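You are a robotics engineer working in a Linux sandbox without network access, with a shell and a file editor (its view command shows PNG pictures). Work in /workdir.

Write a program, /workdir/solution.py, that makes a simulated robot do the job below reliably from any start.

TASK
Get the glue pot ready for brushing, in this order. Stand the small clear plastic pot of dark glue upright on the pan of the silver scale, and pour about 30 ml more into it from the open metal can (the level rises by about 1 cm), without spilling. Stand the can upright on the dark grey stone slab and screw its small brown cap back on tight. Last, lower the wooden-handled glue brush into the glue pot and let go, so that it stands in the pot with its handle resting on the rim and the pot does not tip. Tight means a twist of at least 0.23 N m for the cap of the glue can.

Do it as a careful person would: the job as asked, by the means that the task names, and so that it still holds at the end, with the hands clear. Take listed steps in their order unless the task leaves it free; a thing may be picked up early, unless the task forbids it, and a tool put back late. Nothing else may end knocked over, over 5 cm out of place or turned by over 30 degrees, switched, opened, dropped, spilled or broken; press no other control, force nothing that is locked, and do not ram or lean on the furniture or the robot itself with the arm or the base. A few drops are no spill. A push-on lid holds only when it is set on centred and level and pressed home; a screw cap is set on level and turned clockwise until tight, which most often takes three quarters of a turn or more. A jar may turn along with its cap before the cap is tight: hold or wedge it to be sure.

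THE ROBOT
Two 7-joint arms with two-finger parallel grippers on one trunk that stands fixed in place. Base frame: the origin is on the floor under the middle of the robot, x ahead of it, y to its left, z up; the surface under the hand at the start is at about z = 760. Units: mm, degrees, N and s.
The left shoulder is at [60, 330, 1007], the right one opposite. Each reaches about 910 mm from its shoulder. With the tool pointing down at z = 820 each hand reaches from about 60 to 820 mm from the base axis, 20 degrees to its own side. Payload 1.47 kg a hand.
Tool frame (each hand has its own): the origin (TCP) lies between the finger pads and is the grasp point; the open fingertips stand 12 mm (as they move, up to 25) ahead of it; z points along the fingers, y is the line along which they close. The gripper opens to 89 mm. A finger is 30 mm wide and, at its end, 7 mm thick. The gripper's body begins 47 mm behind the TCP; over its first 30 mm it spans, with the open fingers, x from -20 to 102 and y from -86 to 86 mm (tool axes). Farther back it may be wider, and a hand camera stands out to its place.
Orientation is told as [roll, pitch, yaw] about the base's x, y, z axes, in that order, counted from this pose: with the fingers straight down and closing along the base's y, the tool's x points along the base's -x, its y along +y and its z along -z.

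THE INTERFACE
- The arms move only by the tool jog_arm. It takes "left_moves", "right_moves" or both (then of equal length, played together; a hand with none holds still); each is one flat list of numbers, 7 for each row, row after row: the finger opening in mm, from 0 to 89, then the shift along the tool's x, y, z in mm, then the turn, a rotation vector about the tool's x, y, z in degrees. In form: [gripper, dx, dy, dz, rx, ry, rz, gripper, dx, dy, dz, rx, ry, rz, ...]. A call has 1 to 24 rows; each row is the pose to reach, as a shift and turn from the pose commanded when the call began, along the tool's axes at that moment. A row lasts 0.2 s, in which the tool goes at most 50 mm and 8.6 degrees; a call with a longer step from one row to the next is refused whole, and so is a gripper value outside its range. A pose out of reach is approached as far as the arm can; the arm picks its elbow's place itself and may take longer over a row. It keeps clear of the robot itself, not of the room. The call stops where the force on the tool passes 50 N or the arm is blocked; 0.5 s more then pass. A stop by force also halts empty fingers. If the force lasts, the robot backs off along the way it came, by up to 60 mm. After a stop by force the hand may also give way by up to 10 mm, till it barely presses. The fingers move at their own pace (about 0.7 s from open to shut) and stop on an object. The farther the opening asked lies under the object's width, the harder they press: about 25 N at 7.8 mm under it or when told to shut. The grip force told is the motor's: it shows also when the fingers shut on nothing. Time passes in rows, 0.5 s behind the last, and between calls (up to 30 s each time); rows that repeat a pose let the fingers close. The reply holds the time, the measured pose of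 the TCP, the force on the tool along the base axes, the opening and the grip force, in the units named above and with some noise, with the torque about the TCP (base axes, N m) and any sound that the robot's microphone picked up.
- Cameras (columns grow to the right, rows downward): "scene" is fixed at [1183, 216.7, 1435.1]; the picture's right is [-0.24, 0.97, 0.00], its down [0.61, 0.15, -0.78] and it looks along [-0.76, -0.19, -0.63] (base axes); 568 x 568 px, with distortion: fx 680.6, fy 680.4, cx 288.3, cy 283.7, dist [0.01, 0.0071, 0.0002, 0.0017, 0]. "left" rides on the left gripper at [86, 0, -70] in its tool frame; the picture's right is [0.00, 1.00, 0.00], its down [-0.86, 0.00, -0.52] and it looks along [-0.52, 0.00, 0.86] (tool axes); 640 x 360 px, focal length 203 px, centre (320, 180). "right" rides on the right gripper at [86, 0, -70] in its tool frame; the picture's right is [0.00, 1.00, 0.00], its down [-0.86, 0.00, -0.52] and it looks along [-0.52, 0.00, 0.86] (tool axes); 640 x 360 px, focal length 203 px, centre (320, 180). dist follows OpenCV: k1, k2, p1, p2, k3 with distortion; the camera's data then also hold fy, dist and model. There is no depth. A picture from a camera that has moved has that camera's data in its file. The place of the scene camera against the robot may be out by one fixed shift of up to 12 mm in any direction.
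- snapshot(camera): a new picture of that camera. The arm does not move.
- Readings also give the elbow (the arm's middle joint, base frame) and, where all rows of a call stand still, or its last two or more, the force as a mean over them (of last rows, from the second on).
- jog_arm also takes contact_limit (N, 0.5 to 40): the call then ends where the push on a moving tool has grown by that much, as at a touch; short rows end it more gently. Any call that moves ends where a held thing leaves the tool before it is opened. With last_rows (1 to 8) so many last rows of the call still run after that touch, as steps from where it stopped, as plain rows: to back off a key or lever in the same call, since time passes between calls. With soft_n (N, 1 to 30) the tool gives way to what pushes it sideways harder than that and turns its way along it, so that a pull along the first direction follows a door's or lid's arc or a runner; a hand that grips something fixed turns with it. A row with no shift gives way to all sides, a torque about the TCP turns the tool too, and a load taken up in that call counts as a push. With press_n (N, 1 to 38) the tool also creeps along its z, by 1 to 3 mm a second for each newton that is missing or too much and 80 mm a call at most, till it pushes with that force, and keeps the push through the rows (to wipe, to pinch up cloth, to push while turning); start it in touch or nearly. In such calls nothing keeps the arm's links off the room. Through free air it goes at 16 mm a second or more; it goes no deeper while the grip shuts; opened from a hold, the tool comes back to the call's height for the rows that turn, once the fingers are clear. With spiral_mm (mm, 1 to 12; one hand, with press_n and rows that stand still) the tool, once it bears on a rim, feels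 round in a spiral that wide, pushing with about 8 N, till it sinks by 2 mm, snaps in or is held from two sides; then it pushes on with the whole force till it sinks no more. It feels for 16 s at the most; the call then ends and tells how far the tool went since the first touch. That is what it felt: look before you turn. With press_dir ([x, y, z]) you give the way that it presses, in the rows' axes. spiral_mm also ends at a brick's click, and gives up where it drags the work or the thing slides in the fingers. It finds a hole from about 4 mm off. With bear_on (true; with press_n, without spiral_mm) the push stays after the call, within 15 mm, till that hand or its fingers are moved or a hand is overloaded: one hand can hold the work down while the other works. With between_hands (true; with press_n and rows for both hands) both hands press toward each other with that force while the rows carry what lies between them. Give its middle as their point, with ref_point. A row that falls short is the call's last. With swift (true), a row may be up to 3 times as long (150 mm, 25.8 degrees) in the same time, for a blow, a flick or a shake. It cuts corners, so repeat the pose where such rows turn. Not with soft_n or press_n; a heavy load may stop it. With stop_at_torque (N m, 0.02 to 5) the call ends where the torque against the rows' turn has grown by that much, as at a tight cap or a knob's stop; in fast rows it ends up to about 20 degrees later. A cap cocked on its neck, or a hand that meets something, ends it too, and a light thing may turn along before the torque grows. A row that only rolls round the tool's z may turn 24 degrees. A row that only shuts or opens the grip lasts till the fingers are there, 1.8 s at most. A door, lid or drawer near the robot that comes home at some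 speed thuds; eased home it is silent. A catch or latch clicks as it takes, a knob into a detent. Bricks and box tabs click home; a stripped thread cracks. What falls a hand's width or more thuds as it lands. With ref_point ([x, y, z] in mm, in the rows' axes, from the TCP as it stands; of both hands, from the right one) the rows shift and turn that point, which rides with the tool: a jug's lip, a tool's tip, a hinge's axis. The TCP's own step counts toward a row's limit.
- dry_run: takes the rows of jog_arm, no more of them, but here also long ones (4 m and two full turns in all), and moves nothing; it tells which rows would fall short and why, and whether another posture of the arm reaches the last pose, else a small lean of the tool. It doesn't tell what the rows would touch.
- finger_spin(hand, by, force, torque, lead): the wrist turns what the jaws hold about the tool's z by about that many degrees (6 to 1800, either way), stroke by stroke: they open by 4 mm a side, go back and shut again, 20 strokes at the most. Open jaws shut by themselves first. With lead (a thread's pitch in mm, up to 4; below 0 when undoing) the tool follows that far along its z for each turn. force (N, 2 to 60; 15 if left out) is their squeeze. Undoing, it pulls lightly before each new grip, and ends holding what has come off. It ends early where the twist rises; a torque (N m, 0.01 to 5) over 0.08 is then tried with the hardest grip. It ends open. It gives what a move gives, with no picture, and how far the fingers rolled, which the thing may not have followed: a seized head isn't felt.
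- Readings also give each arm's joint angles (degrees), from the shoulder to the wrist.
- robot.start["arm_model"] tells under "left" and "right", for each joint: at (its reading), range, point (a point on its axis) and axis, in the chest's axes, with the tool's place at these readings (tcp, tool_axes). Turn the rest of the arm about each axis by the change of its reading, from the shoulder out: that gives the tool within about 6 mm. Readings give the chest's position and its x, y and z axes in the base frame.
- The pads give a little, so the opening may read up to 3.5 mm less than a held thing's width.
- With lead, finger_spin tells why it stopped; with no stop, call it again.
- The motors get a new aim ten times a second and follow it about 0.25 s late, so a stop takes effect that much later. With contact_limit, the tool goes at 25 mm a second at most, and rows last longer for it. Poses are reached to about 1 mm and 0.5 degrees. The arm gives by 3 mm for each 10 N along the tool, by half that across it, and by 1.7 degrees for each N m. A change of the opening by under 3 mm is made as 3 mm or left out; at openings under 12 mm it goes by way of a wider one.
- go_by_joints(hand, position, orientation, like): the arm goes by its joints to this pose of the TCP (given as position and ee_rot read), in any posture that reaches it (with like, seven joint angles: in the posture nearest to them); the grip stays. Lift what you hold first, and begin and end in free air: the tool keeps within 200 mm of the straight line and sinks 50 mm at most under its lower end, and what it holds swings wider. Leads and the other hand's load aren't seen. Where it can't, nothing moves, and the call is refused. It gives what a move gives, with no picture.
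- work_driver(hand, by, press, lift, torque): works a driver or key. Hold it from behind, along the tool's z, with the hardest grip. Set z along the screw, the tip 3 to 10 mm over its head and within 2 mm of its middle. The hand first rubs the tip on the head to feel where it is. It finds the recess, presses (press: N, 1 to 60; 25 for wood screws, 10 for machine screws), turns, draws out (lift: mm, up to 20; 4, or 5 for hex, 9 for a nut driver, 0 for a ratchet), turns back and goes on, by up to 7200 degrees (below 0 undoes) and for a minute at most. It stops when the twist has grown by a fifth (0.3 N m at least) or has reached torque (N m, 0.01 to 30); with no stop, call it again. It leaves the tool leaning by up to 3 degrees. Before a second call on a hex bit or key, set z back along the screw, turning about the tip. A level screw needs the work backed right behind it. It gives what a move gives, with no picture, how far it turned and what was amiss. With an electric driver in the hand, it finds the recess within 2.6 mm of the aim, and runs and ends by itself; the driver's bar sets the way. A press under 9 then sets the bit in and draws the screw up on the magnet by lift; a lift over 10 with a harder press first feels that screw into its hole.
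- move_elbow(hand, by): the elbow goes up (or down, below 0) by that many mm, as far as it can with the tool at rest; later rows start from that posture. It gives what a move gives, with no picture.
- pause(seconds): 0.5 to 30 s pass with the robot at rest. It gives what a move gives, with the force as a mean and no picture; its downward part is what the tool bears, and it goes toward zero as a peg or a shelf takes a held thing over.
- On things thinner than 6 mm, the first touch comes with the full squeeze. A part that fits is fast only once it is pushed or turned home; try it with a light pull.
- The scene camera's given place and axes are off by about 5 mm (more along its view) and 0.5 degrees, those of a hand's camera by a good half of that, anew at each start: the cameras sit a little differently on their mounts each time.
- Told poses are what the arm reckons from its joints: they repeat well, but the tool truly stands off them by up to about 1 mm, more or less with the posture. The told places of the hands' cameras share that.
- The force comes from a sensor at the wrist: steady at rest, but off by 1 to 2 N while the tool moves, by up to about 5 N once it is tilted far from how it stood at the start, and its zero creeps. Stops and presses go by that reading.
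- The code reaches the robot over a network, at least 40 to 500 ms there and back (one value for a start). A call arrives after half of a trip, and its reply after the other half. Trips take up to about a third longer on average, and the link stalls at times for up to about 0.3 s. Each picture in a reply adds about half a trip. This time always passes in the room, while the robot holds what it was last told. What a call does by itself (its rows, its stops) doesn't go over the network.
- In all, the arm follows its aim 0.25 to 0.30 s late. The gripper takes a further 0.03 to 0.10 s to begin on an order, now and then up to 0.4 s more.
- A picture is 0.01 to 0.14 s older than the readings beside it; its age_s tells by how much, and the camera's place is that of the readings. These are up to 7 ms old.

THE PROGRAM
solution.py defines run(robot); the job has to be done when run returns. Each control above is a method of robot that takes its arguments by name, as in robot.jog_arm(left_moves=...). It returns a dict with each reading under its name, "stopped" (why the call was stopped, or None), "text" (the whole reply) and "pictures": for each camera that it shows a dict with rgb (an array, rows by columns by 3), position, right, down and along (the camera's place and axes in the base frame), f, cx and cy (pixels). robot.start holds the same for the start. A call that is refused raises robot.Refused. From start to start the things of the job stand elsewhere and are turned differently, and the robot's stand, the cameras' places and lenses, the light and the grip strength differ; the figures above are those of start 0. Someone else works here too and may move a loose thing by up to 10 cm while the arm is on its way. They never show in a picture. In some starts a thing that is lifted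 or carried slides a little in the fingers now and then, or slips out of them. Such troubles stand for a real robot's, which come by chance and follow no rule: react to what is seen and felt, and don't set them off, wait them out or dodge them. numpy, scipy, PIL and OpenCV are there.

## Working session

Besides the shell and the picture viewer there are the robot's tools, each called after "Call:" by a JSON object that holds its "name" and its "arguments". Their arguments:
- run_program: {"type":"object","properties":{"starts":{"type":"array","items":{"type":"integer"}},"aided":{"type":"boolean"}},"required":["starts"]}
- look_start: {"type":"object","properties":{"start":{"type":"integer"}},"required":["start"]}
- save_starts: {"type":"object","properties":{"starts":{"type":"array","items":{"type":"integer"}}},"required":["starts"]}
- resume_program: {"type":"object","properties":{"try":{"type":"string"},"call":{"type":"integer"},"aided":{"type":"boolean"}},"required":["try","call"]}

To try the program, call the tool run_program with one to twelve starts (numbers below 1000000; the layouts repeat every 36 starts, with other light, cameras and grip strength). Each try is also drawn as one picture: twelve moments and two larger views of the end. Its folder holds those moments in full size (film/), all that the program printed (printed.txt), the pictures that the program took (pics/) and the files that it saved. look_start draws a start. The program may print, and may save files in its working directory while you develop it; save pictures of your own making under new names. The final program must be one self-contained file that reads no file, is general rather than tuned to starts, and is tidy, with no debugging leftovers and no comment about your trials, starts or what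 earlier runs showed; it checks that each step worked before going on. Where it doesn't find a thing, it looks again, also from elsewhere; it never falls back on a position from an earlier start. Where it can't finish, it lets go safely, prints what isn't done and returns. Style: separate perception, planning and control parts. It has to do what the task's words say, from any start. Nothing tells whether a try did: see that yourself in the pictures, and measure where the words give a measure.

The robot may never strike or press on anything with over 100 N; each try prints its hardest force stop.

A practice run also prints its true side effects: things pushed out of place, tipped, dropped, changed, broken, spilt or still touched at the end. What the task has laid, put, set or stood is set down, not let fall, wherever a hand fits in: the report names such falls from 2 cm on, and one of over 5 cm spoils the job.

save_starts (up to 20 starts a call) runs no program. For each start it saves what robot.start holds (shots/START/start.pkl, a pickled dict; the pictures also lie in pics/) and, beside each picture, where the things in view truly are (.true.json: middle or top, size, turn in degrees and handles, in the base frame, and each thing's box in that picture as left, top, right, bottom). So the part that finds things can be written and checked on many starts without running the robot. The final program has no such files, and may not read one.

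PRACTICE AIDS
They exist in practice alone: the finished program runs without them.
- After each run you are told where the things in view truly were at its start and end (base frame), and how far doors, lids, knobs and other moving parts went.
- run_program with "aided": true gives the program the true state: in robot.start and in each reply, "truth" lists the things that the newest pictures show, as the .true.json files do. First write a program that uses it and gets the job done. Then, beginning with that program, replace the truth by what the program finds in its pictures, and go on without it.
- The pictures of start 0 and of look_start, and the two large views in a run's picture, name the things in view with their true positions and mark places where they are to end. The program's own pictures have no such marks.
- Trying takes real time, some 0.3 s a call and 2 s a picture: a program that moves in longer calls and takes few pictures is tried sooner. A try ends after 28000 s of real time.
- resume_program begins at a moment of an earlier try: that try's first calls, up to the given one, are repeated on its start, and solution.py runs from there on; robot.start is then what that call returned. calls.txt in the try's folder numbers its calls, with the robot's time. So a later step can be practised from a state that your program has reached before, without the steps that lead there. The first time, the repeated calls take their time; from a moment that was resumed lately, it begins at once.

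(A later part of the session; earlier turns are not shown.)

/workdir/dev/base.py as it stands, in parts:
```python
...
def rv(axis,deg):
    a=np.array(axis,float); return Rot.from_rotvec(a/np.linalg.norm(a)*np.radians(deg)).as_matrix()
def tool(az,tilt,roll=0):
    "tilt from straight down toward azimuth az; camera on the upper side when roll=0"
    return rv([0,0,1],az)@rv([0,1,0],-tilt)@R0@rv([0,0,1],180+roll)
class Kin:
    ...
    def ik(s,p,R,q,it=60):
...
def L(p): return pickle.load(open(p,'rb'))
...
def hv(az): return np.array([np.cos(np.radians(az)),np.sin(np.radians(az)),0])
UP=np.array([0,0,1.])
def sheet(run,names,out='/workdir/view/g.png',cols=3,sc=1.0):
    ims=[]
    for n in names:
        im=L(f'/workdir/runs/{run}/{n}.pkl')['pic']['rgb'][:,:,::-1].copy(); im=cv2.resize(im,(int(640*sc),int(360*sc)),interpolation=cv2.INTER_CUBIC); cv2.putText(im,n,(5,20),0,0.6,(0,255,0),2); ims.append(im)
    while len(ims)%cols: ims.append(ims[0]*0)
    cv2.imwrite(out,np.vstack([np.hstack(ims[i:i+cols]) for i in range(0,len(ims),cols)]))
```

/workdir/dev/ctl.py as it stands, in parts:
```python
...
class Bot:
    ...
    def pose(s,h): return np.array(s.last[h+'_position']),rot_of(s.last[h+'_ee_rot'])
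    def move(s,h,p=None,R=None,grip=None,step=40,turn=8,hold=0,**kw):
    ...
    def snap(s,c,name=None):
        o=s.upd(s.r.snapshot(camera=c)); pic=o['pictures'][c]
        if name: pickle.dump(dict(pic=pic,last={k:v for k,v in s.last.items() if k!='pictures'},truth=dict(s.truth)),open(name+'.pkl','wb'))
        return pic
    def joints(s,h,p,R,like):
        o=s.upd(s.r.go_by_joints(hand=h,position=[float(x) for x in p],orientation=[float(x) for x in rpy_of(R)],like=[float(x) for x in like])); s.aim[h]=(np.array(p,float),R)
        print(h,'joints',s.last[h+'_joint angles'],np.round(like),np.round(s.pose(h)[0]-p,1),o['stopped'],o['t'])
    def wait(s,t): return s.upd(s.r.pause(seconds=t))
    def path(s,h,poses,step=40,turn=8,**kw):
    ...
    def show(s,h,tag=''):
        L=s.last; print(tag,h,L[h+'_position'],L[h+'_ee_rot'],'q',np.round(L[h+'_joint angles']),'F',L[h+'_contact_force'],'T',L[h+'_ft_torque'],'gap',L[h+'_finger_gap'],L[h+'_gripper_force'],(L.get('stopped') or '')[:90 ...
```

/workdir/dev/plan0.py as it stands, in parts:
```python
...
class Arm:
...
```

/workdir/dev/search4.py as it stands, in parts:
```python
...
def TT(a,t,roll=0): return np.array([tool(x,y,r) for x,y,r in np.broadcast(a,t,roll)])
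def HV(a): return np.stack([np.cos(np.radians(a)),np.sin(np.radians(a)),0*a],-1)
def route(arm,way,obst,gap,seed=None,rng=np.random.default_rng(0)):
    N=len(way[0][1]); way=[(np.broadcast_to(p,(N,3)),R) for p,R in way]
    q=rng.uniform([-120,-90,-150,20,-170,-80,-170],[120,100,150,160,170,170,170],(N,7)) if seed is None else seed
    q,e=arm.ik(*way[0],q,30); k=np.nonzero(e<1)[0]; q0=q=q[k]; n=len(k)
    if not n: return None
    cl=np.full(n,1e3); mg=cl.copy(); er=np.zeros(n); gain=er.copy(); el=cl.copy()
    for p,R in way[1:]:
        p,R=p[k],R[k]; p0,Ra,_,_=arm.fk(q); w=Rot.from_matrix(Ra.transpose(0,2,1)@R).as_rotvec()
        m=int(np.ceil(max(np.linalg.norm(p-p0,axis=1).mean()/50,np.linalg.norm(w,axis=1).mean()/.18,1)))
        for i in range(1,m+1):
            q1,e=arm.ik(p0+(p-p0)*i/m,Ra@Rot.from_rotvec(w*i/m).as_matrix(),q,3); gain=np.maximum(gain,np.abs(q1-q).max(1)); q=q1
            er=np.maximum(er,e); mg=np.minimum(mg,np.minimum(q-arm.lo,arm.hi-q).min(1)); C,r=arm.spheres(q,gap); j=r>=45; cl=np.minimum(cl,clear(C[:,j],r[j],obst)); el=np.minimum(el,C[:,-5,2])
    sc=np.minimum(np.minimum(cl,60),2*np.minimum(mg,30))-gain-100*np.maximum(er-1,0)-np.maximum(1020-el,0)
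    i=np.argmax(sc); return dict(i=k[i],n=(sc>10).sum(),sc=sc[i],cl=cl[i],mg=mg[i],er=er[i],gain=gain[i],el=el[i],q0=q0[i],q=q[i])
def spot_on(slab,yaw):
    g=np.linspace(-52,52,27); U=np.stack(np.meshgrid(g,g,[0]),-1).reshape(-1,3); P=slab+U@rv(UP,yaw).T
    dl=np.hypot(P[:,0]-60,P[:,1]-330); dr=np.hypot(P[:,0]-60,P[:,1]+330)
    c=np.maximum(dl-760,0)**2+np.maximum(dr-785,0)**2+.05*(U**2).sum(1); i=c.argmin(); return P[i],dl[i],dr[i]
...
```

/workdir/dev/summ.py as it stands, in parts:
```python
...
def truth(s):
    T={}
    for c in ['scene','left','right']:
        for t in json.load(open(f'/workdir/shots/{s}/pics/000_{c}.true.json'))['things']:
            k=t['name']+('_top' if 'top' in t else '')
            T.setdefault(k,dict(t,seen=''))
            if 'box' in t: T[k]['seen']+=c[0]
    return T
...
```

```bash
cd /workdir && sed -i 's/el=cl.copy()/el=cl*9/' dev/search4.py && cat > solution.py <<'E'
import sys,os,warnings
warnings.simplefilter('ignore')
sys.path.insert(0,'/workdir/dev')
from ctl import *
from search4 import *
np.set_printoptions(precision=1)
def run(robot):
    t0=time.time()
    b=Bot(robot); T=b.truth; b.grip['left']=25; T0=truth(0); d=L('/workdir/shots/0/start.pkl')
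    can=np.array([672.,41,790]); az0=np.degrees(np.arctan2(can[1]-330,can[0]-60))
    P=lambda d,z:(np.r_[can[:2],z]-4.5*hv(az0+d),tool(az0+d,42))
    def st(tag):
        b.show('left',tag); b.snap('left',tag); c,k=T['cap of the glue can'],T['refill can of glue']; print('    cap',c['centre'],c['yaw'],c['tilt'],'can',k['centre'],k['yaw'],k['tilt'],'R',b.last['right_contact_force'],b.last['right_ft_torque'])
    p,R=P(0,1040); b.path('left',[(p+60*hv(az0+180),R)])
    arm=Arm(d['arm_model']['right'],np.array(d['chest position']))
    sl=np.array(T0['granite slab_top']['top']); yaw=45; pan=np.array(T0['glue scale pan_top']['top'])
    obst=[dict(c=pan+[-20,-20,0],r=34,top=840),dict(c=pan-[18,0,0],yaw=0,half=[110,85],top=778),dict(c=sl,yaw=yaw,half=[100,100],top=790)]
    N=800; a0=np.degrees(np.arctan2(can[1]+330,can[0]-60)); az=a0+np.random.default_rng(0).uniform(10,35,N); R=TT(az,82); g=can+55*UP-8*HV(az)
    r=route(arm,[(g-130*HV(az)+200*UP,R),(g-80*HV(az)+10*UP,R),(g,R)],obst,86); i=r['i']; a=hv(az[i]); g=g[i]; R=R[i]; print(az[i],r)
    b.joints('right',g-130*a+200*UP,R,r['q0'])
    b.move('right',g-80*a+10*UP,R); b.snap('right','h1')
    b.move('right',g-40*a,R); b.snap('right','h2')
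    b.move('right',g,R,step=5,contact_limit=5)
    b.move('right',grip=0); b.snap('right','h3'); b.snap('scene','sc1')
    p,R=P(25,1005); b.path('left',[(p-50*hv(az0+25),R)]); st('m'); can[:2]=T['refill can of glue']['centre'][:2]
    can[0]+=1.0; can[1]+=1.0
    b.path('left',[P(25,992)]); st('a'); b.snap('right','h4')
    b.path('left',[P(25,965)],step=1.5,contact_limit=4); st('b'); b.snap('right','h5')
    down=lambda:[float(x) for x in b.aim['left'][1].T@-UP]
    b.path('left',[b.aim['left']]*3,press_n=8,press_dir=down(),spiral_mm=4); st('c'); print(b.last['text'][:500]); b.snap('right','h6')
    b.wait(.5); b.show('left','w')
    b.aim['left']=b.pose('left'); z=b.aim['left'][0][2]; can[:2]=(b.aim['left'][0]+4.5*hv(az0+25))[:2]; print('axis',can)
    for i in range(9):
        b.path('left',[(*P(d,z),0) for d in np.linspace(25,-25,11)[1:]],stop_at_torque=0.32); st(f's{i}')
        if b.last['stopped']: print(b.last['text'][:600]); break
        b.move('left',grip=48)
        b.path('left',[P(d,z) for d in np.linspace(-25,25,7)[1:]],turn=8.5); b.show('left')
        b.move('left',grip=0)
    b.wait(.5); b.show('left','w');b.snap('right','h7'); b.snap('scene','sc2')
    print('real',time.time()-t0)
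E
```

```text
(no output)
```

Call:
{"name": "resume_program", "arguments": {"try": "runs/010_start0", "call": 52, "aided": true}}

```text
start 0: the program ran to its end; ended at 180 s after 70 calls; force stops 0; side effects: glue can is still touched; glue can cap is still touched; picture: runs/012_start0/film.png
truly, at the start (base frame, mm): glue pot middle [437.0, 177.0, 791.0], turned -174.0 degrees; glue scale pan top [618.0, 270.0, 778.0], turned -90.0 degrees; refill can of glue middle [471.0, -72.0, 843.0], turned -92.0 degrees; granite slab top [711.0, 21.0, 789.0], turned 45.0 degrees; glue brush middle [545.0, -180.0, 765.0], turned 90.0 degrees; glue pot top [437.0, 177.0, 764.0], turned -174.0 degrees; cap of the glue can middle [430.0, -180.0, 767.0], turned 90.0 degrees; glue scale tare button middle [514.0, 215.0, 779.0], slid to -0.0 (shut 0.0, open 2.0); lid of the glue pot middle [390.0, 330.0, 766.0], turned 90.0 degrees; blunt bone folder middle [630.0, -321.0, 763.0], turned 102.0 degrees; crepe rubber block middle [390.0, -430.0, 769.0], turned 90.0 degrees; granite slab middle [711.0, 21.0, 775.0], turned 45.0 degrees; glue scale middle [600.0, 270.0, 769.0], turned -90.0 degrees; nozzle cap of the new glue bottle middle [370.0, -550.0, 898.0], turned 90.0 degrees
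truly, at the end (base frame, mm): glue pot middle [598.0, 251.0, 809.0], turned -174.0 degrees; glue scale pan top [618.0, 270.0, 778.0], turned -90.0 degrees; refill can of glue middle [672.0, 42.0, 873.0], turned -81.0 degrees; granite slab top [711.0, 21.0, 789.0], turned 45.0 degrees; glue brush middle [545.0, -180.0, 765.0], turned 90.0 degrees; glue pot top [598.0, 251.0, 782.0], turned -174.0 degrees; cap of the glue can middle [672.0, 42.0, 951.0], turned -127.0 degrees; granite slab middle [711.0, 21.0, 775.0], turned 45.0 degrees; glue scale tare button middle [514.0, 215.0, 779.0], slid to -0.0 (shut 0.0, open 2.0); glue scale middle [600.0, 270.0, 769.0], turned -90.0 degrees; steel star stamp middle [920.0, -31.0, 767.0], turned 90.0 degrees; blunt bone folder middle [630.0, -321.0, 763.0], turned 102.0 degrees; lid of the glue pot middle [390.0, 330.0, 766.0], turned 90.0 degrees; used glue bottle middle [968.0, -288.0, 788.0], turned -94.0 degrees
truly, parts that move: glue scale tare button slides from 0 (shut) to 2 (open) mm: -0 at the start, -0 to -0 on the way, -0 at the end
hand): the torque grew by the amount asked; the commanded pose is n t 157.7
    cap [672.0, 41.0, 951.0] -120.0 0 can [671.0, 41.0, 873.0] -79.0 0 R [1.1, 0.6, 1.2] [-0.22, 0.16, 0.38]
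left at [666.9  40.7 977.5] err [ 0.  -0.2  0. ] 0.6 q [23.5, 19.0, 4.2, 105.2, -48.9, 24.3, 65.1] F [0.3, -0.3, 0.6] T [0.02, 0.1, 0.02] gap 48.1 0.1 None t 159.3
 left [667.1, 40.4, 977.5] [-0.2, 42.1, -179.7] q [ 29.  19.  -2. 105. -47.  25.  66.] F [0.6, -0.4, 0.5] T [0.04, 0.13, 0.05] gap 48.1 0.0  t 162.4
left at [666.9  40.6 977.4] err [-0.1 -0.2  0.5] 0.7 q [29.4, 19.2, -1.7, 104.7, -47.0, 25.2, 66.0] F [0.3, 0.4, 0.6] T [0.05, 0.12, 0.03] gap 36.6 24.9 None t 164.2
s7 left [666.9, 40.9, 977.4] [-0.1, 42.0, 177.9] q [ 28.  19.  -1. 106. -46.  23.  63.] F [-0.9, -1.2, 1.7] T [0.0, 0.16, -0.38] gap 36.6 24.6 stopped in row 3 (left hand): the torque grew by the amount asked; the commanded pose is n t 165.4
    cap [671.0, 41.0, 951.0] -123.0 0 can [671.0, 41.0, 873.0] -79.0 0 R [0.6, 0.3, 1.3] [-0.23, 0.14, 0.36]
left at [666.8  40.5 977.4] err [-0.1 -0.4  0. ] 0.6 q [28.7, 18.9, -1.5, 105.5, -46.2, 23.4, 63.7] F [0.6, -0.7, 0.7] T [0.06, 0.15, 0.06] gap 47.7 0.1 None t 167.0
 left [667.2, 41.8, 977.1] [0.2, 42.4, -179.6] q [ 34.  19.  -8. 106. -45.  23.  65.] F [0.1, -0.4, 0.5] T [0.03, 0.08, 0.03] gap 47.7 0.1  t 169.8
left at [667.6  40.7 977.4] err [ 0.6 -0.1  0.5] 0.7 q [34.3, 19.2, -7.5, 105.3, -44.4, 23.4, 64.6] F [0.3, -0.4, 0.5] T [0.01, 0.08, 0.03] gap 36.6 24.6 None t 171.2
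s8 left [667.6, 41.1, 977.4] [0.2, 42.3, 178.1] q [ 33.  19.  -7. 106. -43.  21.  62.] F [0.2, -0.5, 1.0] T [0.04, 0.13, -0.34] gap 36.6 25.1 stopped in row 2 (left hand): the torque grew by the amount asked; the commanded pose is n t 172.4
    cap [671.0, 42.0, 951.0] -126.0 0 can [671.0, 42.0, 873.0] -80.0 0 R [0.1, 0.2, 1.6] [-0.19, 0.17, 0.34]
left at [667.6  41.1 977.3] err [ 0.   0.  -0.1] 1.1 q [33.8, 19.0, -7.3, 105.8, -43.8, 22.2, 63.0] F [0.5, -0.4, 0.5] T [0.04, 0.1, 0.05] gap 47.7 0.1 None t 174.0
 left [667.4, 40.9, 977.4] [-0.2, 42.0, -179.6] q [ 39.  20. -13. 105. -41.  23.  62.] F [0.5, -0.5, 0.2] T [0.02, 0.11, 0.03] gap 47.7 0.0  t 176.8
left at [667.5  40.8 977.5] err [0.5 0.  0.6] 0.8 q [39.1, 19.5, -12.6, 105.2, -41.0, 23.3, 62.4] F [0.5, -0.6, 0.3] T [0.03, 0.06, 0.02] gap 36.6 24.4 None t 178.1
w left [667.5, 40.7, 977.4] [-0.6, 42.0, -180.0] q [ 39.  20. -13. 105. -41.  23.  62.] F [0.2, -0.6, 0.4] T [0.11, 0.1, -0.01] gap 36.6 24.8  t 179.4
real 307.71368885040283
```

```bash
cd /workdir && cut -c1-420 runs/012_start0/printed.txt | head -42
```

```text
59.3598416367289 {'i': np.int64(682), 'n': np.int64(54), 'sc': np.float64(38.582872689464054), 'cl': np.float64(46.88260750983778), 'mg': np.float64(25.117967341166633), 'er': np.float64(0.00016155884913856877), 'gain': np.float64(8.299734820373729), 'el': np.float64(1188.8923993807462), 'q0': array([  42.4,    4.4,  -31.7,  126.8,  114.6,   55.4, -134.5]), 'q': array([  41.2,   45.2,  -23.4,  104.7,  140. ,   65.6, 
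right joints [43.6, 4.5, -33.0, 126.9, 114.5, 55.7, -134.5] [  42.    4.  -32.  127.  115.   55. -134.] [-0.3 -0.1  0.1] None 81.3
right at [627.7 -35.1 854.8] err [ 0.5 -0.4 -0.2] 0.1 q [36.4, 35.8, -23.8, 119.4, 134.0, 71.9, -150.9] F [1.0, 0.3, 1.2] T [-0.18, 0.13, 0.09] gap 88.8 0.1 None t 83.2
right at [647.2  -0.2 845.2] err [-0.3  0.1  0.2] 0.1 q [37.4, 40.6, -21.7, 112.3, 137.0, 68.7, -149.8] F [1.0, 0.7, 1.3] T [-0.19, 0.12, 0.07] gap 88.8 0.1 None t 84.8
right at [667.9  35.  844.5] err [-0.   0.9 -0.5] 0.1 q [38.5, 44.6, -20.2, 104.4, 139.1, 64.4, -147.9] F [0.6, 1.0, 1.2] T [-0.19, 0.11, 0.0] gap 88.8 0.0 None t 87.7
right at [668.4  34.  844.7] err [ 0.5 -0.1 -0.3] 0.1 q [38.5, 44.6, -20.2, 104.5, 139.0, 64.3, -147.9] F [0.8, 0.7, 1.2] T [-0.14, 0.08, -0.02] gap 85.5 24.8 None t 89.5
m left [617.6, 40.9, 1005.3] [0.2, 42.1, 180.0] q [  5.  11.  27. 112. -54.  31.  71.] F [0.1, -0.6, 0.3] T [0.02, 0.08, 0.03] gap 36.6 24.6  t 91.9
    cap [622.0, 42.0, 982.0] 144.0 0 can [672.0, 41.0, 873.0] -79.0 0 R [1.0, 0.9, 1.3] [-0.27, 0.15, -0.01]
a left [668.8, 41.4, 992.1] [0.4, 42.0, 180.0] q [  3.  20.  28. 103. -58.  32.  70.] F [0.6, -0.7, 0.5] T [0.05, 0.13, 0.05] gap 36.6 24.8  t 93.6
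    cap [673.0, 42.0, 969.0] 144.0 0 can [672.0, 41.0, 873.0] -79.0 0 R [0.4, 0.5, 1.3] [-0.11, 0.13, 0.0]
b left [668.7, 41.8, 986.5] [0.4, 42.0, -180.0] q [  4.  21.  28. 103. -58.  32.  71.] F [0.8, -0.2, 1.3] T [0.03, 0.13, 0.03] gap 36.6 25.0 stopped in row 8 (left hand): the force on the tool changed by as much as was asked; the c t 96.7
    cap [673.0, 42.0, 963.0] 144.0 0 can [672.0, 41.0, 873.0] -79.0 0 R [0.6, 0.6, 1.4] [-0.15, 0.06, 0.08]
c left [666.9, 40.8, 976.9] [0.1, 43.0, 179.8] q [  5.  21.  26. 104. -62.  30.  74.] F [1.0, -0.1, 1.4] T [-0.01, 0.09, 0.02] gap 36.6 24.9 stopped in row 3 (left hand): it sank and bears again, or is held from two sides; the comm t 104.8
    cap [671.0, 41.0, 954.0] 145.0 0 can [671.0, 42.0, 873.0] -79.0 0 R [-1.1, 0.9, 1.8] [-0.34, 0.15, -0.02]
taken
w left [667.0, 40.8, 976.9] [0.1, 43.0, 179.8] q [  5.  21.  26. 104. -62.  30.  74.] F [1.0, 0.0, 0.8] T [-0.06, 0.1, 0.02] gap 36.6 24.8  t 106.9
axis [671.5  40.8 790. ]
s0 left [668.8, 44.1, 976.6] [-0.1, 41.9, 129.7] q [-36.  40.  66. 106. -35.  21.  -9.] F [1.4, -0.7, 0.4] T [0.14, 0.16, 0.0] gap 36.6 24.6  t 109.7
    cap [671.0, 41.0, 953.0] 95.0 0 can [671.0, 42.0, 873.0] -79.0 0 R [-0.2, 1.8, 2.0] [-0.27, 0.16, -0.05]
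left at [668.9  44.2 976.6] err [ 0.3 -0.  -0.3] 0.1 q [-35.8, 40.1, 66.2, 106.3, -35.0, 20.6, -8.9] F [1.0, -1.1, 0.6] T [0.14, 0.14, -0.02] gap 48.1 0.1 None t 111.3
 left [666.7, 40.9, 977.1] [-0.1, 42.2, 179.8] q [  8.  21.  23. 104. -59.  30.  72.] F [0.4, -0.5, 0.3] T [0.03, 0.08, 0.04] gap 48.1 0.1  t 113.5
left at [667.1  40.6 977.2] err [ 0.1 -0.2  0.3] 0.3 q [7.8, 20.8, 22.9, 103.6, -58.7, 30.0, 71.9] F [-0.1, 0.1, 0.5] T [0.01, 0.09, 0.04] gap 36.6 24.5 None t 115.0
s1 left [668.7, 43.9, 976.7] [0.0, 42.1, 130.0] q [-35.  39.  65. 107. -32.  20. -10.] F [1.1, -0.6, 0.4] T [0.16, 0.12, 0.0] gap 36.6 24.7  t 117.9
    cap [671.0, 41.0, 953.0] 45.0 0 can [672.0, 41.0, 873.0] -79.0 0 R [-0.2, 0.7, 1.3] [-0.26, 0.18, -0.03]
left at [668.8  43.9 976.8] err [ 0.2 -0.3 -0.1] 0.2 q [-35.1, 38.8, 65.0, 106.7, -32.4, 19.6, -10.4] F [1.0, -1.0, 0.3] T [0.11, 0.13, -0.04] gap 48.1 0.1 None t 119.5
 left [667.3, 40.6, 977.3] [0.3, 42.0, -179.9] q [ 10.  20.  20. 104. -57.  29.  71.] F [0.5, -0.5, 0.3] T [0.04, 0.09, 0.05] gap 48.1 0.0  t 121.7
left at [667.4  40.7 977.2] err [ 0.4 -0.1  0.3] 0.1 q [10.2, 20.5, 20.1, 103.7, -56.8, 29.3, 70.9] F [0.2, -0.5, 0.5] T [0.06, 0.1, 0.04] gap 36.6 24.9 None t 123.5
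s2 left [668.8, 44.0, 976.9] [-0.1, 41.9, 129.7] q [-35.  39.  65. 107. -32.  20. -11.] F [1.0, -0.7, 0.3] T [0.05, 0.22, -0.03] gap 36.6 24.7  t 126.3
    cap [672.0, 41.0, 952.0] -5.0 0 can [672.0, 42.0, 873.0] -79.0 0 R [1.1, 1.9, 1.3] [-0.16, 0.12, -0.02]
left at [668.9  44.1 977. ] err [ 0.3 -0.1  0.1] 0.1 q [-34.9, 38.7, 64.8, 106.6, -31.7, 19.8, -11.1] F [1.1, -0.9, 0.4] T [0.11, 0.15, -0.04] gap 47.7 0.0 None t 127.9
 left [667.1, 40.6, 976.8] [-0.1, 42.3, 179.5] q [ 14.  20.  16. 104. -56.  28.  70.] F [0.4, -0.6, 0.6] T [0.06, 0.12, 0.04] gap 47.7 0.1  t 130.1
left at [667.1  40.5 976.9] err [ 0.1 -0.3  0. ] 0.3 q [13.6, 19.9, 16.1, 104.1, -55.6, 28.1, 70.2] F [0.6, -0.8, 0.6] T [0.04, 0.13, 0.04] gap 36.6 24.5 None t 131.6
s3 left [669.1, 44.1, 976.6] [-0.1, 42.0, 129.7] q [-34.  38.  64. 107. -29.  19. -13.] F [0.3, -0.9, 0.6] T [0.06, 0.17, -0.02] gap 36.6 24.5  t 134.4
    cap [672.0, 41.0, 952.0] -55.0 0 can [672.0, 41.0, 873.0] -79.0 0 R [1.4, 1.4, 1.2] [-0.28, 0.15, -0.03]
left at [669.2  44.  976.7] err [ 0.6 -0.2 -0.2] 0.1 q [-34.2, 37.7, 63.9, 106.8, -29.3, 19.3, -12.8] F [0.9, -1.1, 0.5] T [0.15, 0.13, -0.01] gap 47.7 0.1 None t 136.1
 left [667.7, 40.4, 977.0] [-0.1, 42.1, 179.7] q [ 16.  20.  14. 104. -54.  28.  69.] F [0.4, -0.6, 0.5] T [0.05, 0.11, 0.04] gap 47.7 0.0  t 138.2
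left at [667.5  40.4 977. ] err [ 0.5 -0.4  0.1] 0.2 q [15.8, 19.9, 13.6, 103.9, -54.1, 27.8, 69.3] F [0.5, -0.7, 0.7] T [0.09, 0.11, 0.03] gap 36.6 24.9 None t 140.0
s4 left [668.9, 44.1, 976.3] [-0.3, 42.0, 129.8] q [-33.  36.  62. 107. -26.  18. -14.] F [0.6, -0.9, 0.5] T [0.28, 0.08, 0.11] gap 36.6 24.4  t 142.9
    cap [672.0, 42.0, 951.0] -104.0 0 can [672.0, 42.0, 873.0] -79.0 0 R [0.5, 2.1, 1.4] [-0.28, 0.16, -0.08]
left at [668.9  44.1 976.4] err [ 0.3 -0.1 -0.5] 0.4 q [-33.2, 36.3, 62.3, 107.2, -26.4, 18.4, -14.5] F [1.0, -0.9, 0.3] T [0.11, 0.13, -0.03] gap 47.7 0.1 None t 144.5
 left [667.6, 41.2, 976.8] [0.1, 42.0, 179.9] q [ 19.  20.  10. 104. -52.  27.  68.] F [0.6, -0.3, 0.3] T [0.02, 0.11, 0.03] gap 47.7 0.1  t 146.6
left at [667.2  40.7 976.7] err [ 0.2 -0.1 -0.2] 0.1 q [18.7, 19.5, 10.2, 104.3, -52.2, 26.8, 68.2] F [0.1, -0.1, 0.7] T [0.02, 0.11, -0.03] gap 36.6 24.4 None t 148.4
```

```bash
cd /workdir && cat > dev/search5.py <<'E'
from search4 import *
def brushway(pot,grip,baz,rng,N,lean=39,s=125,d=22,pre=True):
    az0=np.degrees(np.arctan2(pot[1]+330,pot[0]-60)); az=az0+rng.uniform(-20,20,N); tilt=rng.uniform(55,85,N)
    roll=np.degrees(np.arccos(np.cos(np.radians(lean))/np.sin(np.radians(tilt))))*rng.choice([-1,1],N)
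    R=TT(az,tilt,roll); x=R[:,:,0]; u=x*[1,1,0]; u/=np.linalg.norm(u,axis=1)[:,None]; off=s*x-21*R[:,:,2]
    Rg=TT(baz+0*az,0)
    return [(grip+UP*150,Rg),(grip,Rg),(grip+UP*230,Rg),(pot+UP*130+off-60*HV(az),R),(pot+UP*80+off,R),(pot+UP*7-d*u+off,R),(pot+UP*7-d*u+off-70*R[:,:,2],R)],az-az0,tilt,roll
if __name__=='__main__':
 rng=np.random.default_rng(1)
 for s in [0,18,9,10,12,13,19,24,27]:
  d=L(f'/workdir/shots/{s}/start.pkl'); T=truth(s); t0=time.time()
  arm=Arm(d['arm_model']['right'],np.array(d['chest position']))
  sl=np.array(T['granite slab_top']['top']); yaw=T['granite slab_top']['yaw']; pan=np.array(T['glue scale pan_top']['top']); can,dl,dr=spot_on(sl+UP,yaw)
  obst=[dict(c=pan+[-20,-20,0],r=34,top=840),dict(c=pan-[18,0,0],yaw=0,half=[110,85],top=778),dict(c=sl,yaw=yaw,half=[100,100],top=790),dict(c=can,r=43,top=960)]
  g=np.array(T['glue brush']['centre'])+[40,0,21.5]
  way,az,tilt,roll=brushway(pan+[-20,-20,0],g,0,rng,1000); r=route(arm,way,obst,40); i=r['i']
  print(s,'n %d sc %.0f cl %.0f mg %.0f gain %.0f er %.1f el %.0f'%tuple(r[k] for k in('n','sc','cl','mg','gain','er','el')),'az %.0f tilt %.0f roll %.0f'%(az[i],tilt[i],roll[i]),r['q0'],r['q'],'%.1fs'%(time.time()-t0))
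E
cd dev && python3 search5.py; cd .. ; cat > solution.py <<'E'
import sys,os,warnings
warnings.simplefilter('ignore')
sys.path.insert(0,'/workdir/dev')
from ctl import *
from search5 import *
np.set_printoptions(precision=1)
def run(robot):
    t0=time.time()
    b=Bot(robot); T=b.truth
    pot=np.array(T['glue pot']['centre']); pan=np.array(T['glue scale pan_top']['top']); can=np.array(T['refill can of glue']['centre']); can[2]=760
    slab=np.array(T['granite slab_top']['top']); D=tool(0,0,180)
    b.move('right',[380,-330,1080],D); b.snap('right','rs')
    b.move('left',[520,130,1150],D); b.snap('left','ls')
    b.move('left',[pot[0]+50,pot[1],900],D); b.snap('left','pot1'); pot=np.array(T['glue pot']['centre'])
    b.path('left',[(np.r_[pot[:2],870],D),(np.r_[pot[:2],800],D)],step=20)
    b.move('left',grip=60,hold=1)
    b.move('left',[pot[0],pot[1],835],D,step=15); b.snap('left','pot4')
    tp=pan+[-20,-20,0]
    b.move('left',[tp[0],tp[1],835],D,step=25)
    b.move('left',[tp[0],tp[1],812],D,step=3,contact_limit=3)
    b.move('left',grip=89,hold=1)
    b.path('left',[(np.r_[tp[:2],880],D),(np.r_[tp[:2],920]+[40,0,0],D)]); b.snap('left','pot7'); tp=np.r_[T['glue pot']['centre'][:2],778]
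    b.path('left',[(np.r_[tp[:2],1050]+[0,130,0],D)]); b.snap('left','pot8')
    arm=Arm(robot.start['arm_model']['right'],np.array(robot.start['chest position']))
    obst=[dict(c=tp,r=34,top=840),dict(c=pan-[18,0,0],yaw=0,half=[110,85],top=778),dict(c=can,r=43,top=926)]
    g=np.array(T['glue brush']['centre'])+[40,0,21.5]
    way,az,tilt,roll=brushway(tp,g,0,np.random.default_rng(0),1500); r=route(arm,way,obst,40); i=r['i']; print(r,az[i],tilt[i],roll[i])
    W=[(np.broadcast_to(p,(1500,3))[i],R[i]) for p,R in way]
    q,_=arm.ik((W[0][0]+100*UP)[None],W[0][1][None],r['q0'][None],20)
    b.joints('right',W[0][0]+100*UP,W[0][1],q[0]); b.snap('right','b0')
    b.move('right',W[1][0]+UP*70,grip=40); b.snap('right','b1'); print(T['glue brush'])
    b.move('right',W[1][0]+UP*15); b.move('right',*W[1],step=5,contact_limit=5)
    b.move('right',grip=0); b.snap('right','b2')
    b.move('right',*W[2]); b.snap('right','b3'); print(T['glue brush'])
    b.move('right',*W[3]); b.snap('right','b4'); b.snap('left','l4')
    b.move('right',*W[4]); b.snap('right','b5'); b.snap('left','l5'); print(T['glue brush'])
    print('real',time.time()-t0)
    b.move('right',*W[5],step=5,contact_limit=3); b.snap('right','b6'); b.snap('left','l6'); print(T['glue brush'],T['glue pot'])
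    b.move('right',grip=45,hold=2); b.snap('right','b7'); b.snap('left','l7'); print(T['glue brush'])
    b.move('right',*W[6],step=15); b.snap('right','b8'); b.snap('left','l8'); print(T['glue brush'])
    b.wait(4); b.snap('scene','s9'); print(T['glue brush'],T['glue pot'])
    print('real',time.time()-t0)
E
```

```text
0 n 185 sc 50 cl 96 mg 55 gain 10 er 0.0 el 1085 az 12 tilt 56 roll -21 [-34.  28.  60. 101. -26.  67.  33.] [ 16.  47.  33.  86. -86.  -1.  35.] 0.7s
18 n 151 sc 52 cl 97 mg 43 gain 8 er 0.0 el 1033 az -14 tilt 59 roll -24 [-45.  64.  95.  97. -63.  91.  54.] [   6.   65.   72.   89. -126.   51.   61.] 0.7s
9 n 161 sc 51 cl 98 mg 35 gain 9 er 0.0 el 1065 az -19 tilt 56 roll 20 [ 59.  57. -86.  89.  57.  87. -28.] [100.  76. -80.  97. 105.  27. -13.] 0.6s
10 n 114 sc 46 cl 95 mg 42 gain 14 er 0.0 el 1065 az -20 tilt 64 roll 30 [ 38.  42. -39.  70.  26.  76.   0.] [ 74.  60. -40.  82.  38. -10.  35.] 0.6s
12 n 138 sc 52 cl 98 mg 30 gain 8 er 0.0 el 1049 az -11 tilt 57 roll 23 [  84.   62. -100.  112.   60.   88.  -29.] [115.  83. -88. 110. 126.  40. -30.] 0.7s
13 n 176 sc 51 cl 97 mg 65 gain 9 er 0.0 el 1133 az 18 tilt 58 roll 24 [-19.  14.  27. 107.  -7.  61.  10.] [-12.  45.  58. 112.  17. -11. -36.] 0.7s
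19 n 198 sc 50 cl 98 mg 34 gain 10 er 0.0 el 1126 az -19 tilt 56 roll 21 [-126.  -37.  121.   90.   32.   72.  -10.] [-101.  -49.  139.   93.   53.   -3.    6.] 0.5s
24 n 155 sc 51 cl 98 mg 57 gain 9 er 0.0 el 1150 az 15 tilt 56 roll 20 [-29.   6.  42. 117.  -5.  59.  16.] [  1.  39.  46. 112.  -9. -12.  -5.] 0.6s
27 n 174 sc 50 cl 84 mg 46 gain 10 er 0.0 el 1098 az -13 tilt 57 roll 22 [ 45.  53. -70.  74.  49.  84. -20.] [ 81.  59. -56.  86. 100.  10. -30.] 0.5s
```

Call:
{"name": "run_program", "arguments": {"starts": [14], "aided": true}}

```text
start 14: the program ran to its end; ended at 62 s after 44 calls; force stops 0; side effects: none; picture: runs/013_start14/film.png
truly, at the start (base frame, mm): glue pot middle [531.0, 227.0, 791.0], turned 146.0 degrees; glue scale pan top [718.0, 270.0, 778.0], turned -90.0 degrees; refill can of glue middle [587.0, 33.0, 843.0], turned -89.0 degrees; granite slab top [827.0, 11.0, 789.0], turned 89.0 degrees; glue brush middle [645.0, -180.0, 765.0], turned 90.0 degrees; glue pot top [531.0, 227.0, 764.0], turned 146.0 degrees; cap of the glue can middle [530.0, -180.0, 767.0], turned 90.0 degrees; lid of the glue pot middle [490.0, 330.0, 766.0], turned 90.0 degrees; glue scale tare button middle [614.0, 215.0, 779.0], slid to -0.0 (shut 0.0, open 2.0)
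truly, at the end (base frame, mm): glue pot middle [693.0, 245.0, 809.0], turned 147.0 degrees; glue scale pan top [718.0, 270.0, 778.0], turned -90.0 degrees; refill can of glue middle [589.0, 63.0, 843.0], turned -54.0 degrees; granite slab top [827.0, 11.0, 789.0], turned 89.0 degrees; glue brush middle [712.0, 332.0, 783.0], turned 26.0 degrees; glue pot top [693.0, 245.0, 782.0], turned 147.0 degrees; glue scale tare button middle [614.0, 215.0, 779.0], slid to -0.0 (shut 0.0, open 2.0); glue scale middle [700.0, 270.0, 769.0], turned -90.0 degrees; lid of the glue pot middle [490.0, 330.0, 766.0], turned 90.0 degrees; granite slab middle [827.0, 11.0, 775.0], turned 89.0 degrees
truly, parts that move: glue scale tare button slides from 0 (shut) to 2 (open) mm: -0 at the start, -0 to -0 on the way, -0 at the end
t [ 685.3 -180.5  786.8] err [ 0.3 -0.5  0.3] 0.3 q [27.3, 47.0, -19.1, 81.0, 17.3, 54.6, 3.7] F [0.4, -0.1, 0.3] T [0.01, 0.04, 0.0] gap 40.4 0.1 None t 34.3
right at [ 685.  -180.1  786.3] err [ 0.  -0.1 -0.2] 0.1 q [27.4, 47.2, -19.2, 80.8, 17.1, 54.8, 4.0] F [0.5, -0.1, 0.2] T [0.01, 0.07, 0.01] gap 12.0 20.5 None t 35.6
right at [ 685.2 -180.2 1016.3] err [ 0.2 -0.2 -0.2] 0.1 q [24.4, 38.7, -20.0, 56.1, 12.3, 87.0, 7.9] F [0.5, 0.3, -0.2] T [-0.05, 0.06, 0.0] gap 12.0 21.1 None t 38.7
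{'name': 'glue brush', 'centre': [648.0, -180.0, 976.0], 'size': [12.0, 11.0, 170.0], 'yaw': 90.0, 'tilt': 109, 'foot_top_z': [943.0, 1009.0]}
right at [ 617.8  295.3 1010.2] err [ 0.2 -0.2 -0.1] 0.2 q [81.7, 62.2, -59.5, 69.1, -43.9, 2.8, 59.9] F [-0.3, 0.1, 0.5] T [-0.02, 0.08, -0.02] gap 12.0 20.8 None t 43.1
right at [673.  319.2 960.9] err [0.  0.6 0.6] 0.2 q [62.8, 76.3, -47.2, 38.5, -36.5, 12.0, 49.6] F [-0.3, 0.0, 0.7] T [-0.03, 0.1, 0.0] gap 12.0 21.0 None t 45.8
{'name': 'glue brush', 'centre': [708.0, 310.0, 923.0], 'size': [12.0, 11.0, 170.0], 'yaw': 122.0, 'tilt': 144, 'foot_top_z': [850.0, 995.0]}
real 80.65924739837646
right at [674.9 296.3 888.1] err [ 0.2 -0.3  0.8] 0.2 q [68.0, 82.2, -61.0, 47.2, -39.5, 3.8, 67.4] F [-0.4, 0.2, 0.5] T [-0.03, 0.07, -0.02] gap 12.0 20.8 None t 51.2
{'name': 'glue brush', 'centre': [711.0, 287.0, 850.0], 'size': [12.0, 11.0, 170.0], 'yaw': 122.0, 'tilt': 144, 'foot_top_z': [778.0, 923.0]} {'name': 'glue pot', 'centre': [693.0, 245.0, 809.0], 'size': [68.0, 68.0, 62.0], 'yaw': 147.0, 'tilt': 0, 'foot_top_z': [778.0, 840.0]}
right at [674.8 296.4 888. ] err [ 0.1 -0.2  0.7] 0.2 q [68.0, 82.2, -61.0, 47.2, -39.5, 3.9, 67.4] F [-0.3, 0.2, 0.8] T [-0.04, 0.1, -0.02] gap 45.1 0.1 None t 53.4
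{'name': 'glue brush', 'centre': [706.0, 294.0, 843.0], 'size': [12.0, 11.0, 170.0], 'yaw': 127.0, 'tilt': 138, 'foot_top_z': [776.0, 911.0]}
right at [611.3 270.1 904.2] err [-0.8 -0.4 -0.2] 0.1 q [89.4, 80.9, -77.6, 76.8, -41.6, -8.9, 81.3] F [-0.2, 0.0, 0.6] T [-0.03, 0.08, 0.02] gap 45.1 0.1 None t 56.0
{'name': 'glue brush', 'centre': [712.0, 332.0, 783.0], 'size': [12.0, 11.0, 170.0], 'yaw': 26.0, 'tilt': 90, 'foot_top_z': [777.0, 789.0]}
{'name': 'glue brush', 'centre': [712.0, 332.0, 783.0], 'size': [12.0, 11.0, 170.0], 'yaw': 26.0, 'tilt': 90, 'foot_top_z': [777.0, 789.0]} {'name': 'glue pot', 'centre': [693.0, 245.0, 809.0], 'size': [68.0, 68.0, 62.0], 'yaw': 147.0, 'tilt': 0, 'foot_top_z': [778.0, 840.0]}
real 116.90926623344421
```

```bash
cd /workdir && cut -c1-330 runs/013_start14/printed.txt | tail -24; cd dev;  python3 -c "
from base import *
sheet('013_start14',['b1','b2','b3','b5','b6','b8','l5','l6','l8'],sc=0.8)"
```

```text
left at [698.1 250.2 834.6] err [ 0.1  0.2 -0.4] 0.1 q [11.6, 41.7, -6.3, 79.4, 4.9, 59.2, -175.5] F [-0.2, -0.1, -1.1] T [0.0, -0.04, 0.01] gap 67.6 16.8 None t 15.6
left at [698.1 249.2 817.9] err [ 0.1 -0.8  5.9] 0.1 q [11.5, 42.9, -5.9, 80.2, 4.8, 57.0, -175.4] F [0.0, 0.2, -0.3] T [-0.04, -0.04, 0.02] gap 67.6 16.9 stopped in row 8 (left hand): the force on the tool changed by as much as was asked; the commanded pose now lies on the row's line, as far along as the tool got t 18.1
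left at [698.1 249.3 818. ] err [0.  0.1 0.1] 0.0 q [11.5, 42.9, -5.9, 80.2, 4.8, 57.0, -175.4] F [-0.1, 0.0, -0.2] T [0.01, -0.01, 0.01] gap 88.8 0.0 None t 19.4
{'i': np.int64(1441), 'n': np.int64(27), 'sc': np.float64(32.35691217974414), 'cl': np.float64(51.27578946018859), 'mg': np.float64(34.82026245454999), 'er': np.float64(0.073868657419881), 'gain': np.float64(18.91887728044445), 'el': np.float64(1049.0408143032655), 'q0': array([ 28.6,  38.6, -23.3,  70.3,  14.9,  73.9,   5.8]), 
right joints [25.1, 40.4, -23.4, 50.4, 15.1, 91.5, 7.1] [ 25.  41. -23.  50.  15.  92.   7.] [ 0.1 -0.3  0.4] None 29.3
right at [ 684.6 -180.4  856.4] err [-0.4 -0.4 -0.1] 0.2 q [28.2, 41.6, -21.1, 78.5, 15.8, 62.6, 4.7] F [0.0, 0.1, -0.4] T [-0.01, -0.01, 0.0] gap 40.4 0.1 None t 31.5
{'name': 'glue brush', 'centre': [645.0, -180.0, 765.0], 'size': [12.0, 11.0, 170.0], 'yaw': 90.0, 'tilt': 90, 'foot_top_z': [759.0, 771.0]}
right at [ 685.3 -180.   802. ] err [0.3 0.  0.5] 0.4 q [27.5, 45.8, -19.5, 80.6, 17.0, 56.3, 4.0] F [0.2, 0.5, 0.5] T [-0.08, 0.02, 0.0] gap 40.4 0.0 None t 33.0
right at [ 685.3 -180.5  786.8] err [ 0.3 -0.5  0.3] 0.3 q [27.3, 47.0, -19.1, 81.0, 17.3, 54.6, 3.7] F [0.4, -0.1, 0.3] T [0.01, 0.04, 0.0] gap 40.4 0.1 None t 34.3
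right at [ 685.  -180.1  786.3] err [ 0.  -0.1 -0.2] 0.1 q [27.4, 47.2, -19.2, 80.8, 17.1, 54.8, 4.0] F [0.5, -0.1, 0.2] T [0.01, 0.07, 0.01] gap 12.0 20.5 None t 35.6
right at [ 685.2 -180.2 1016.3] err [ 0.2 -0.2 -0.2] 0.1 q [24.4, 38.7, -20.0, 56.1, 12.3, 87.0, 7.9] F [0.5, 0.3, -0.2] T [-0.05, 0.06, 0.0] gap 12.0 21.1 None t 38.7
{'name': 'glue brush', 'centre': [648.0, -180.0, 976.0], 'size': [12.0, 11.0, 170.0], 'yaw': 90.0, 'tilt': 109, 'foot_top_z': [943.0, 1009.0]}
right at [ 617.8  295.3 1010.2] err [ 0.2 -0.2 -0.1] 0.2 q [81.7, 62.2, -59.5, 69.1, -43.9, 2.8, 59.9] F [-0.3, 0.1, 0.5] T [-0.02, 0.08, -0.02] gap 12.0 20.8 None t 43.1
right at [673.  319.2 960.9] err [0.  0.6 0.6] 0.2 q [62.8, 76.3, -47.2, 38.5, -36.5, 12.0, 49.6] F [-0.3, 0.0, 0.7] T [-0.03, 0.1, 0.0] gap 12.0 21.0 None t 45.8
{'name': 'glue brush', 'centre': [708.0, 310.0, 923.0], 'size': [12.0, 11.0, 170.0], 'yaw': 122.0, 'tilt': 144, 'foot_top_z': [850.0, 995.0]}
real 80.65924739837646
right at [674.9 296.3 888.1] err [ 0.2 -0.3  0.8] 0.2 q [68.0, 82.2, -61.0, 47.2, -39.5, 3.8, 67.4] F [-0.4, 0.2, 0.5] T [-0.03, 0.07, -0.02] gap 12.0 20.8 None t 51.2
{'name': 'glue brush', 'centre': [711.0, 287.0, 850.0], 'size': [12.0, 11.0, 170.0], 'yaw': 122.0, 'tilt': 144, 'foot_top_z': [778.0, 923.0]} {'name': 'glue pot', 'centre': [693.0, 245.0, 809.0], 'size': [68.0, 68.0, 62.0], 'yaw': 147.0, 'tilt': 0, 'foot_top_z': [778.0, 840.0]}
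right at [674.8 296.4 888. ] err [ 0.1 -0.2  0.7] 0.2 q [68.0, 82.2, -61.0, 47.2, -39.5, 3.9, 67.4] F [-0.3, 0.2, 0.8] T [-0.04, 0.1, -0.02] gap 45.1 0.1 None t 53.4
{'name': 'glue brush', 'centre': [706.0, 294.0, 843.0], 'size': [12.0, 11.0, 170.0], 'yaw': 127.0, 'tilt': 138, 'foot_top_z': [776.0, 911.0]}
right at [611.3 270.1 904.2] err [-0.8 -0.4 -0.2] 0.1 q [89.4, 80.9, -77.6, 76.8, -41.6, -8.9, 81.3] F [-0.2, 0.0, 0.6] T [-0.03, 0.08, 0.02] gap 45.1 0.1 None t 56.0
{'name': 'glue brush', 'centre': [712.0, 332.0, 783.0], 'size': [12.0, 11.0, 170.0], 'yaw': 26.0, 'tilt': 90, 'foot_top_z': [777.0, 789.0]}
{'name': 'glue brush', 'centre': [712.0, 332.0, 783.0], 'size': [12.0, 11.0, 170.0], 'yaw': 26.0, 'tilt': 90, 'foot_top_z': [777.0, 789.0]} {'name': 'glue pot', 'centre': [693.0, 245.0, 809.0], 'size': [68.0, 68.0, 62.0], 'yaw': 147.0, 'tilt': 0, 'foot_top_z': [778.0, 840.0]}
real 116.90926623344421
```

View /workdir/view/g.png

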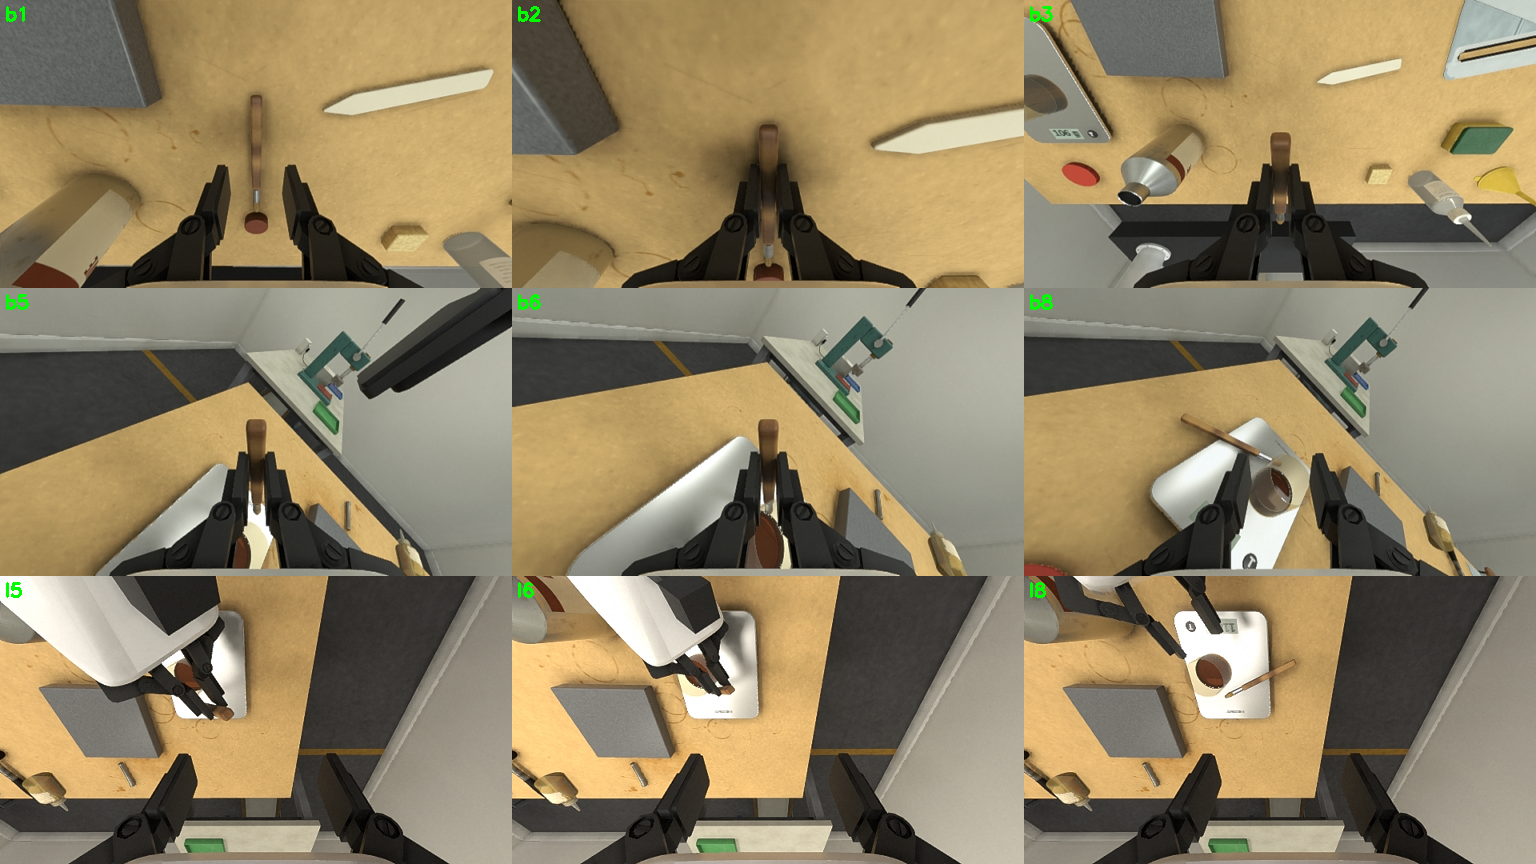

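```bash
cd /workdir && grep -n "" runs/013_start14/calls.txt | sed -n 22,30p; cat > solution.py <<'E'
import sys,os,warnings
warnings.simplefilter('ignore')
sys.path.insert(0,'/workdir/dev')
from ctl import *
from search5 import *
np.set_printoptions(precision=1)
def run(robot):
    t0=time.time()
    b=Bot(robot); T=b.truth; b.grip['right']=0; d=L('/workdir/shots/14/start.pkl')
    b.snap('right'); b.snap('left'); tp=np.r_[T['glue pot']['centre'][:2],778]; print(T['glue brush'],tp)
    p,R=b.pose('right'); c=R.T@(np.array(T['glue brush']['centre'])-p); dl=T['glue brush']['tilt']-90; B=rv([0,1,0],dl); tip=c-85*B[:,0]; print(c,tip,B[:,0])
    arm=Arm(d['arm_model']['right'],np.array(d['chest position'])); rng=np.random.default_rng(0); N=300; lean=39
    az=42+rng.uniform(-20,20,N); tilt=rng.uniform(70,90,N); roll=np.degrees(np.arccos(np.cos(np.radians(lean))/np.sin(np.radians(tilt))))*rng.choice([-1,1],N)
    Rb=TT(az,tilt,roll); u=Rb[:,:,0]*[1,1,0]; u/=np.linalg.norm(u,axis=1)[:,None]; Rt=Rb@B.T; off=-Rt@tip
    way=[(p,np.array([R]*N)),(tp+UP*110+off-40*HV(az),Rt),(tp+UP*80+off,Rt),(tp+UP*8-22*u+off,Rt),(tp+UP*8-22*u+off-60*Rt[:,:,2],Rt)]
    r=route(arm,way,[dict(c=tp,r=34,top=840),dict(c=np.array([589,63.]),r=43,top=926)],40,seed=np.array([b.last['right_joint angles']]*N)); i=r['i']; print(r,az[i],tilt[i],roll[i])
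    W=[(np.broadcast_to(p,(N,3))[i],R[i]) for p,R in way]
    b.move('left',tp+[-170,260,260],tool(-40,0,180)); b.move('left',tp+[-130,160,200],tool(-50,10,180))
    b.move('right',*W[1]); b.snap('right','b4'); b.snap('left','l4')
    b.move('right',*W[2]); b.snap('right','b5'); b.snap('left','l5'); print(T['glue brush'])
    b.move('right',*W[3],step=5,contact_limit=3); b.snap('right','b6'); b.snap('left','l6'); print(T['glue brush'],T['glue pot'])
    b.move('right',grip=40,hold=2); b.snap('right','b7'); b.snap('left','l7'); print(T['glue brush'])
    b.move('right',*W[4],step=15); b.snap('right','b8'); b.snap('left','l8'); print(T['glue brush'])
    b.wait(4); b.snap('scene','s9'); print(T['glue brush'],T['glue pot'])
    print('real',time.time()-t0)
E
```

```text
22:22 33.0 s jog_arm
23:23 34.3 s jog_arm
24:24 35.6 s jog_arm
25:25 35.9 s snapshot
26:26 38.7 s jog_arm
27:27 38.9 s snapshot
28:28 43.1 s jog_arm
29:29 43.3 s snapshot
30:30 43.7 s snapshot
```

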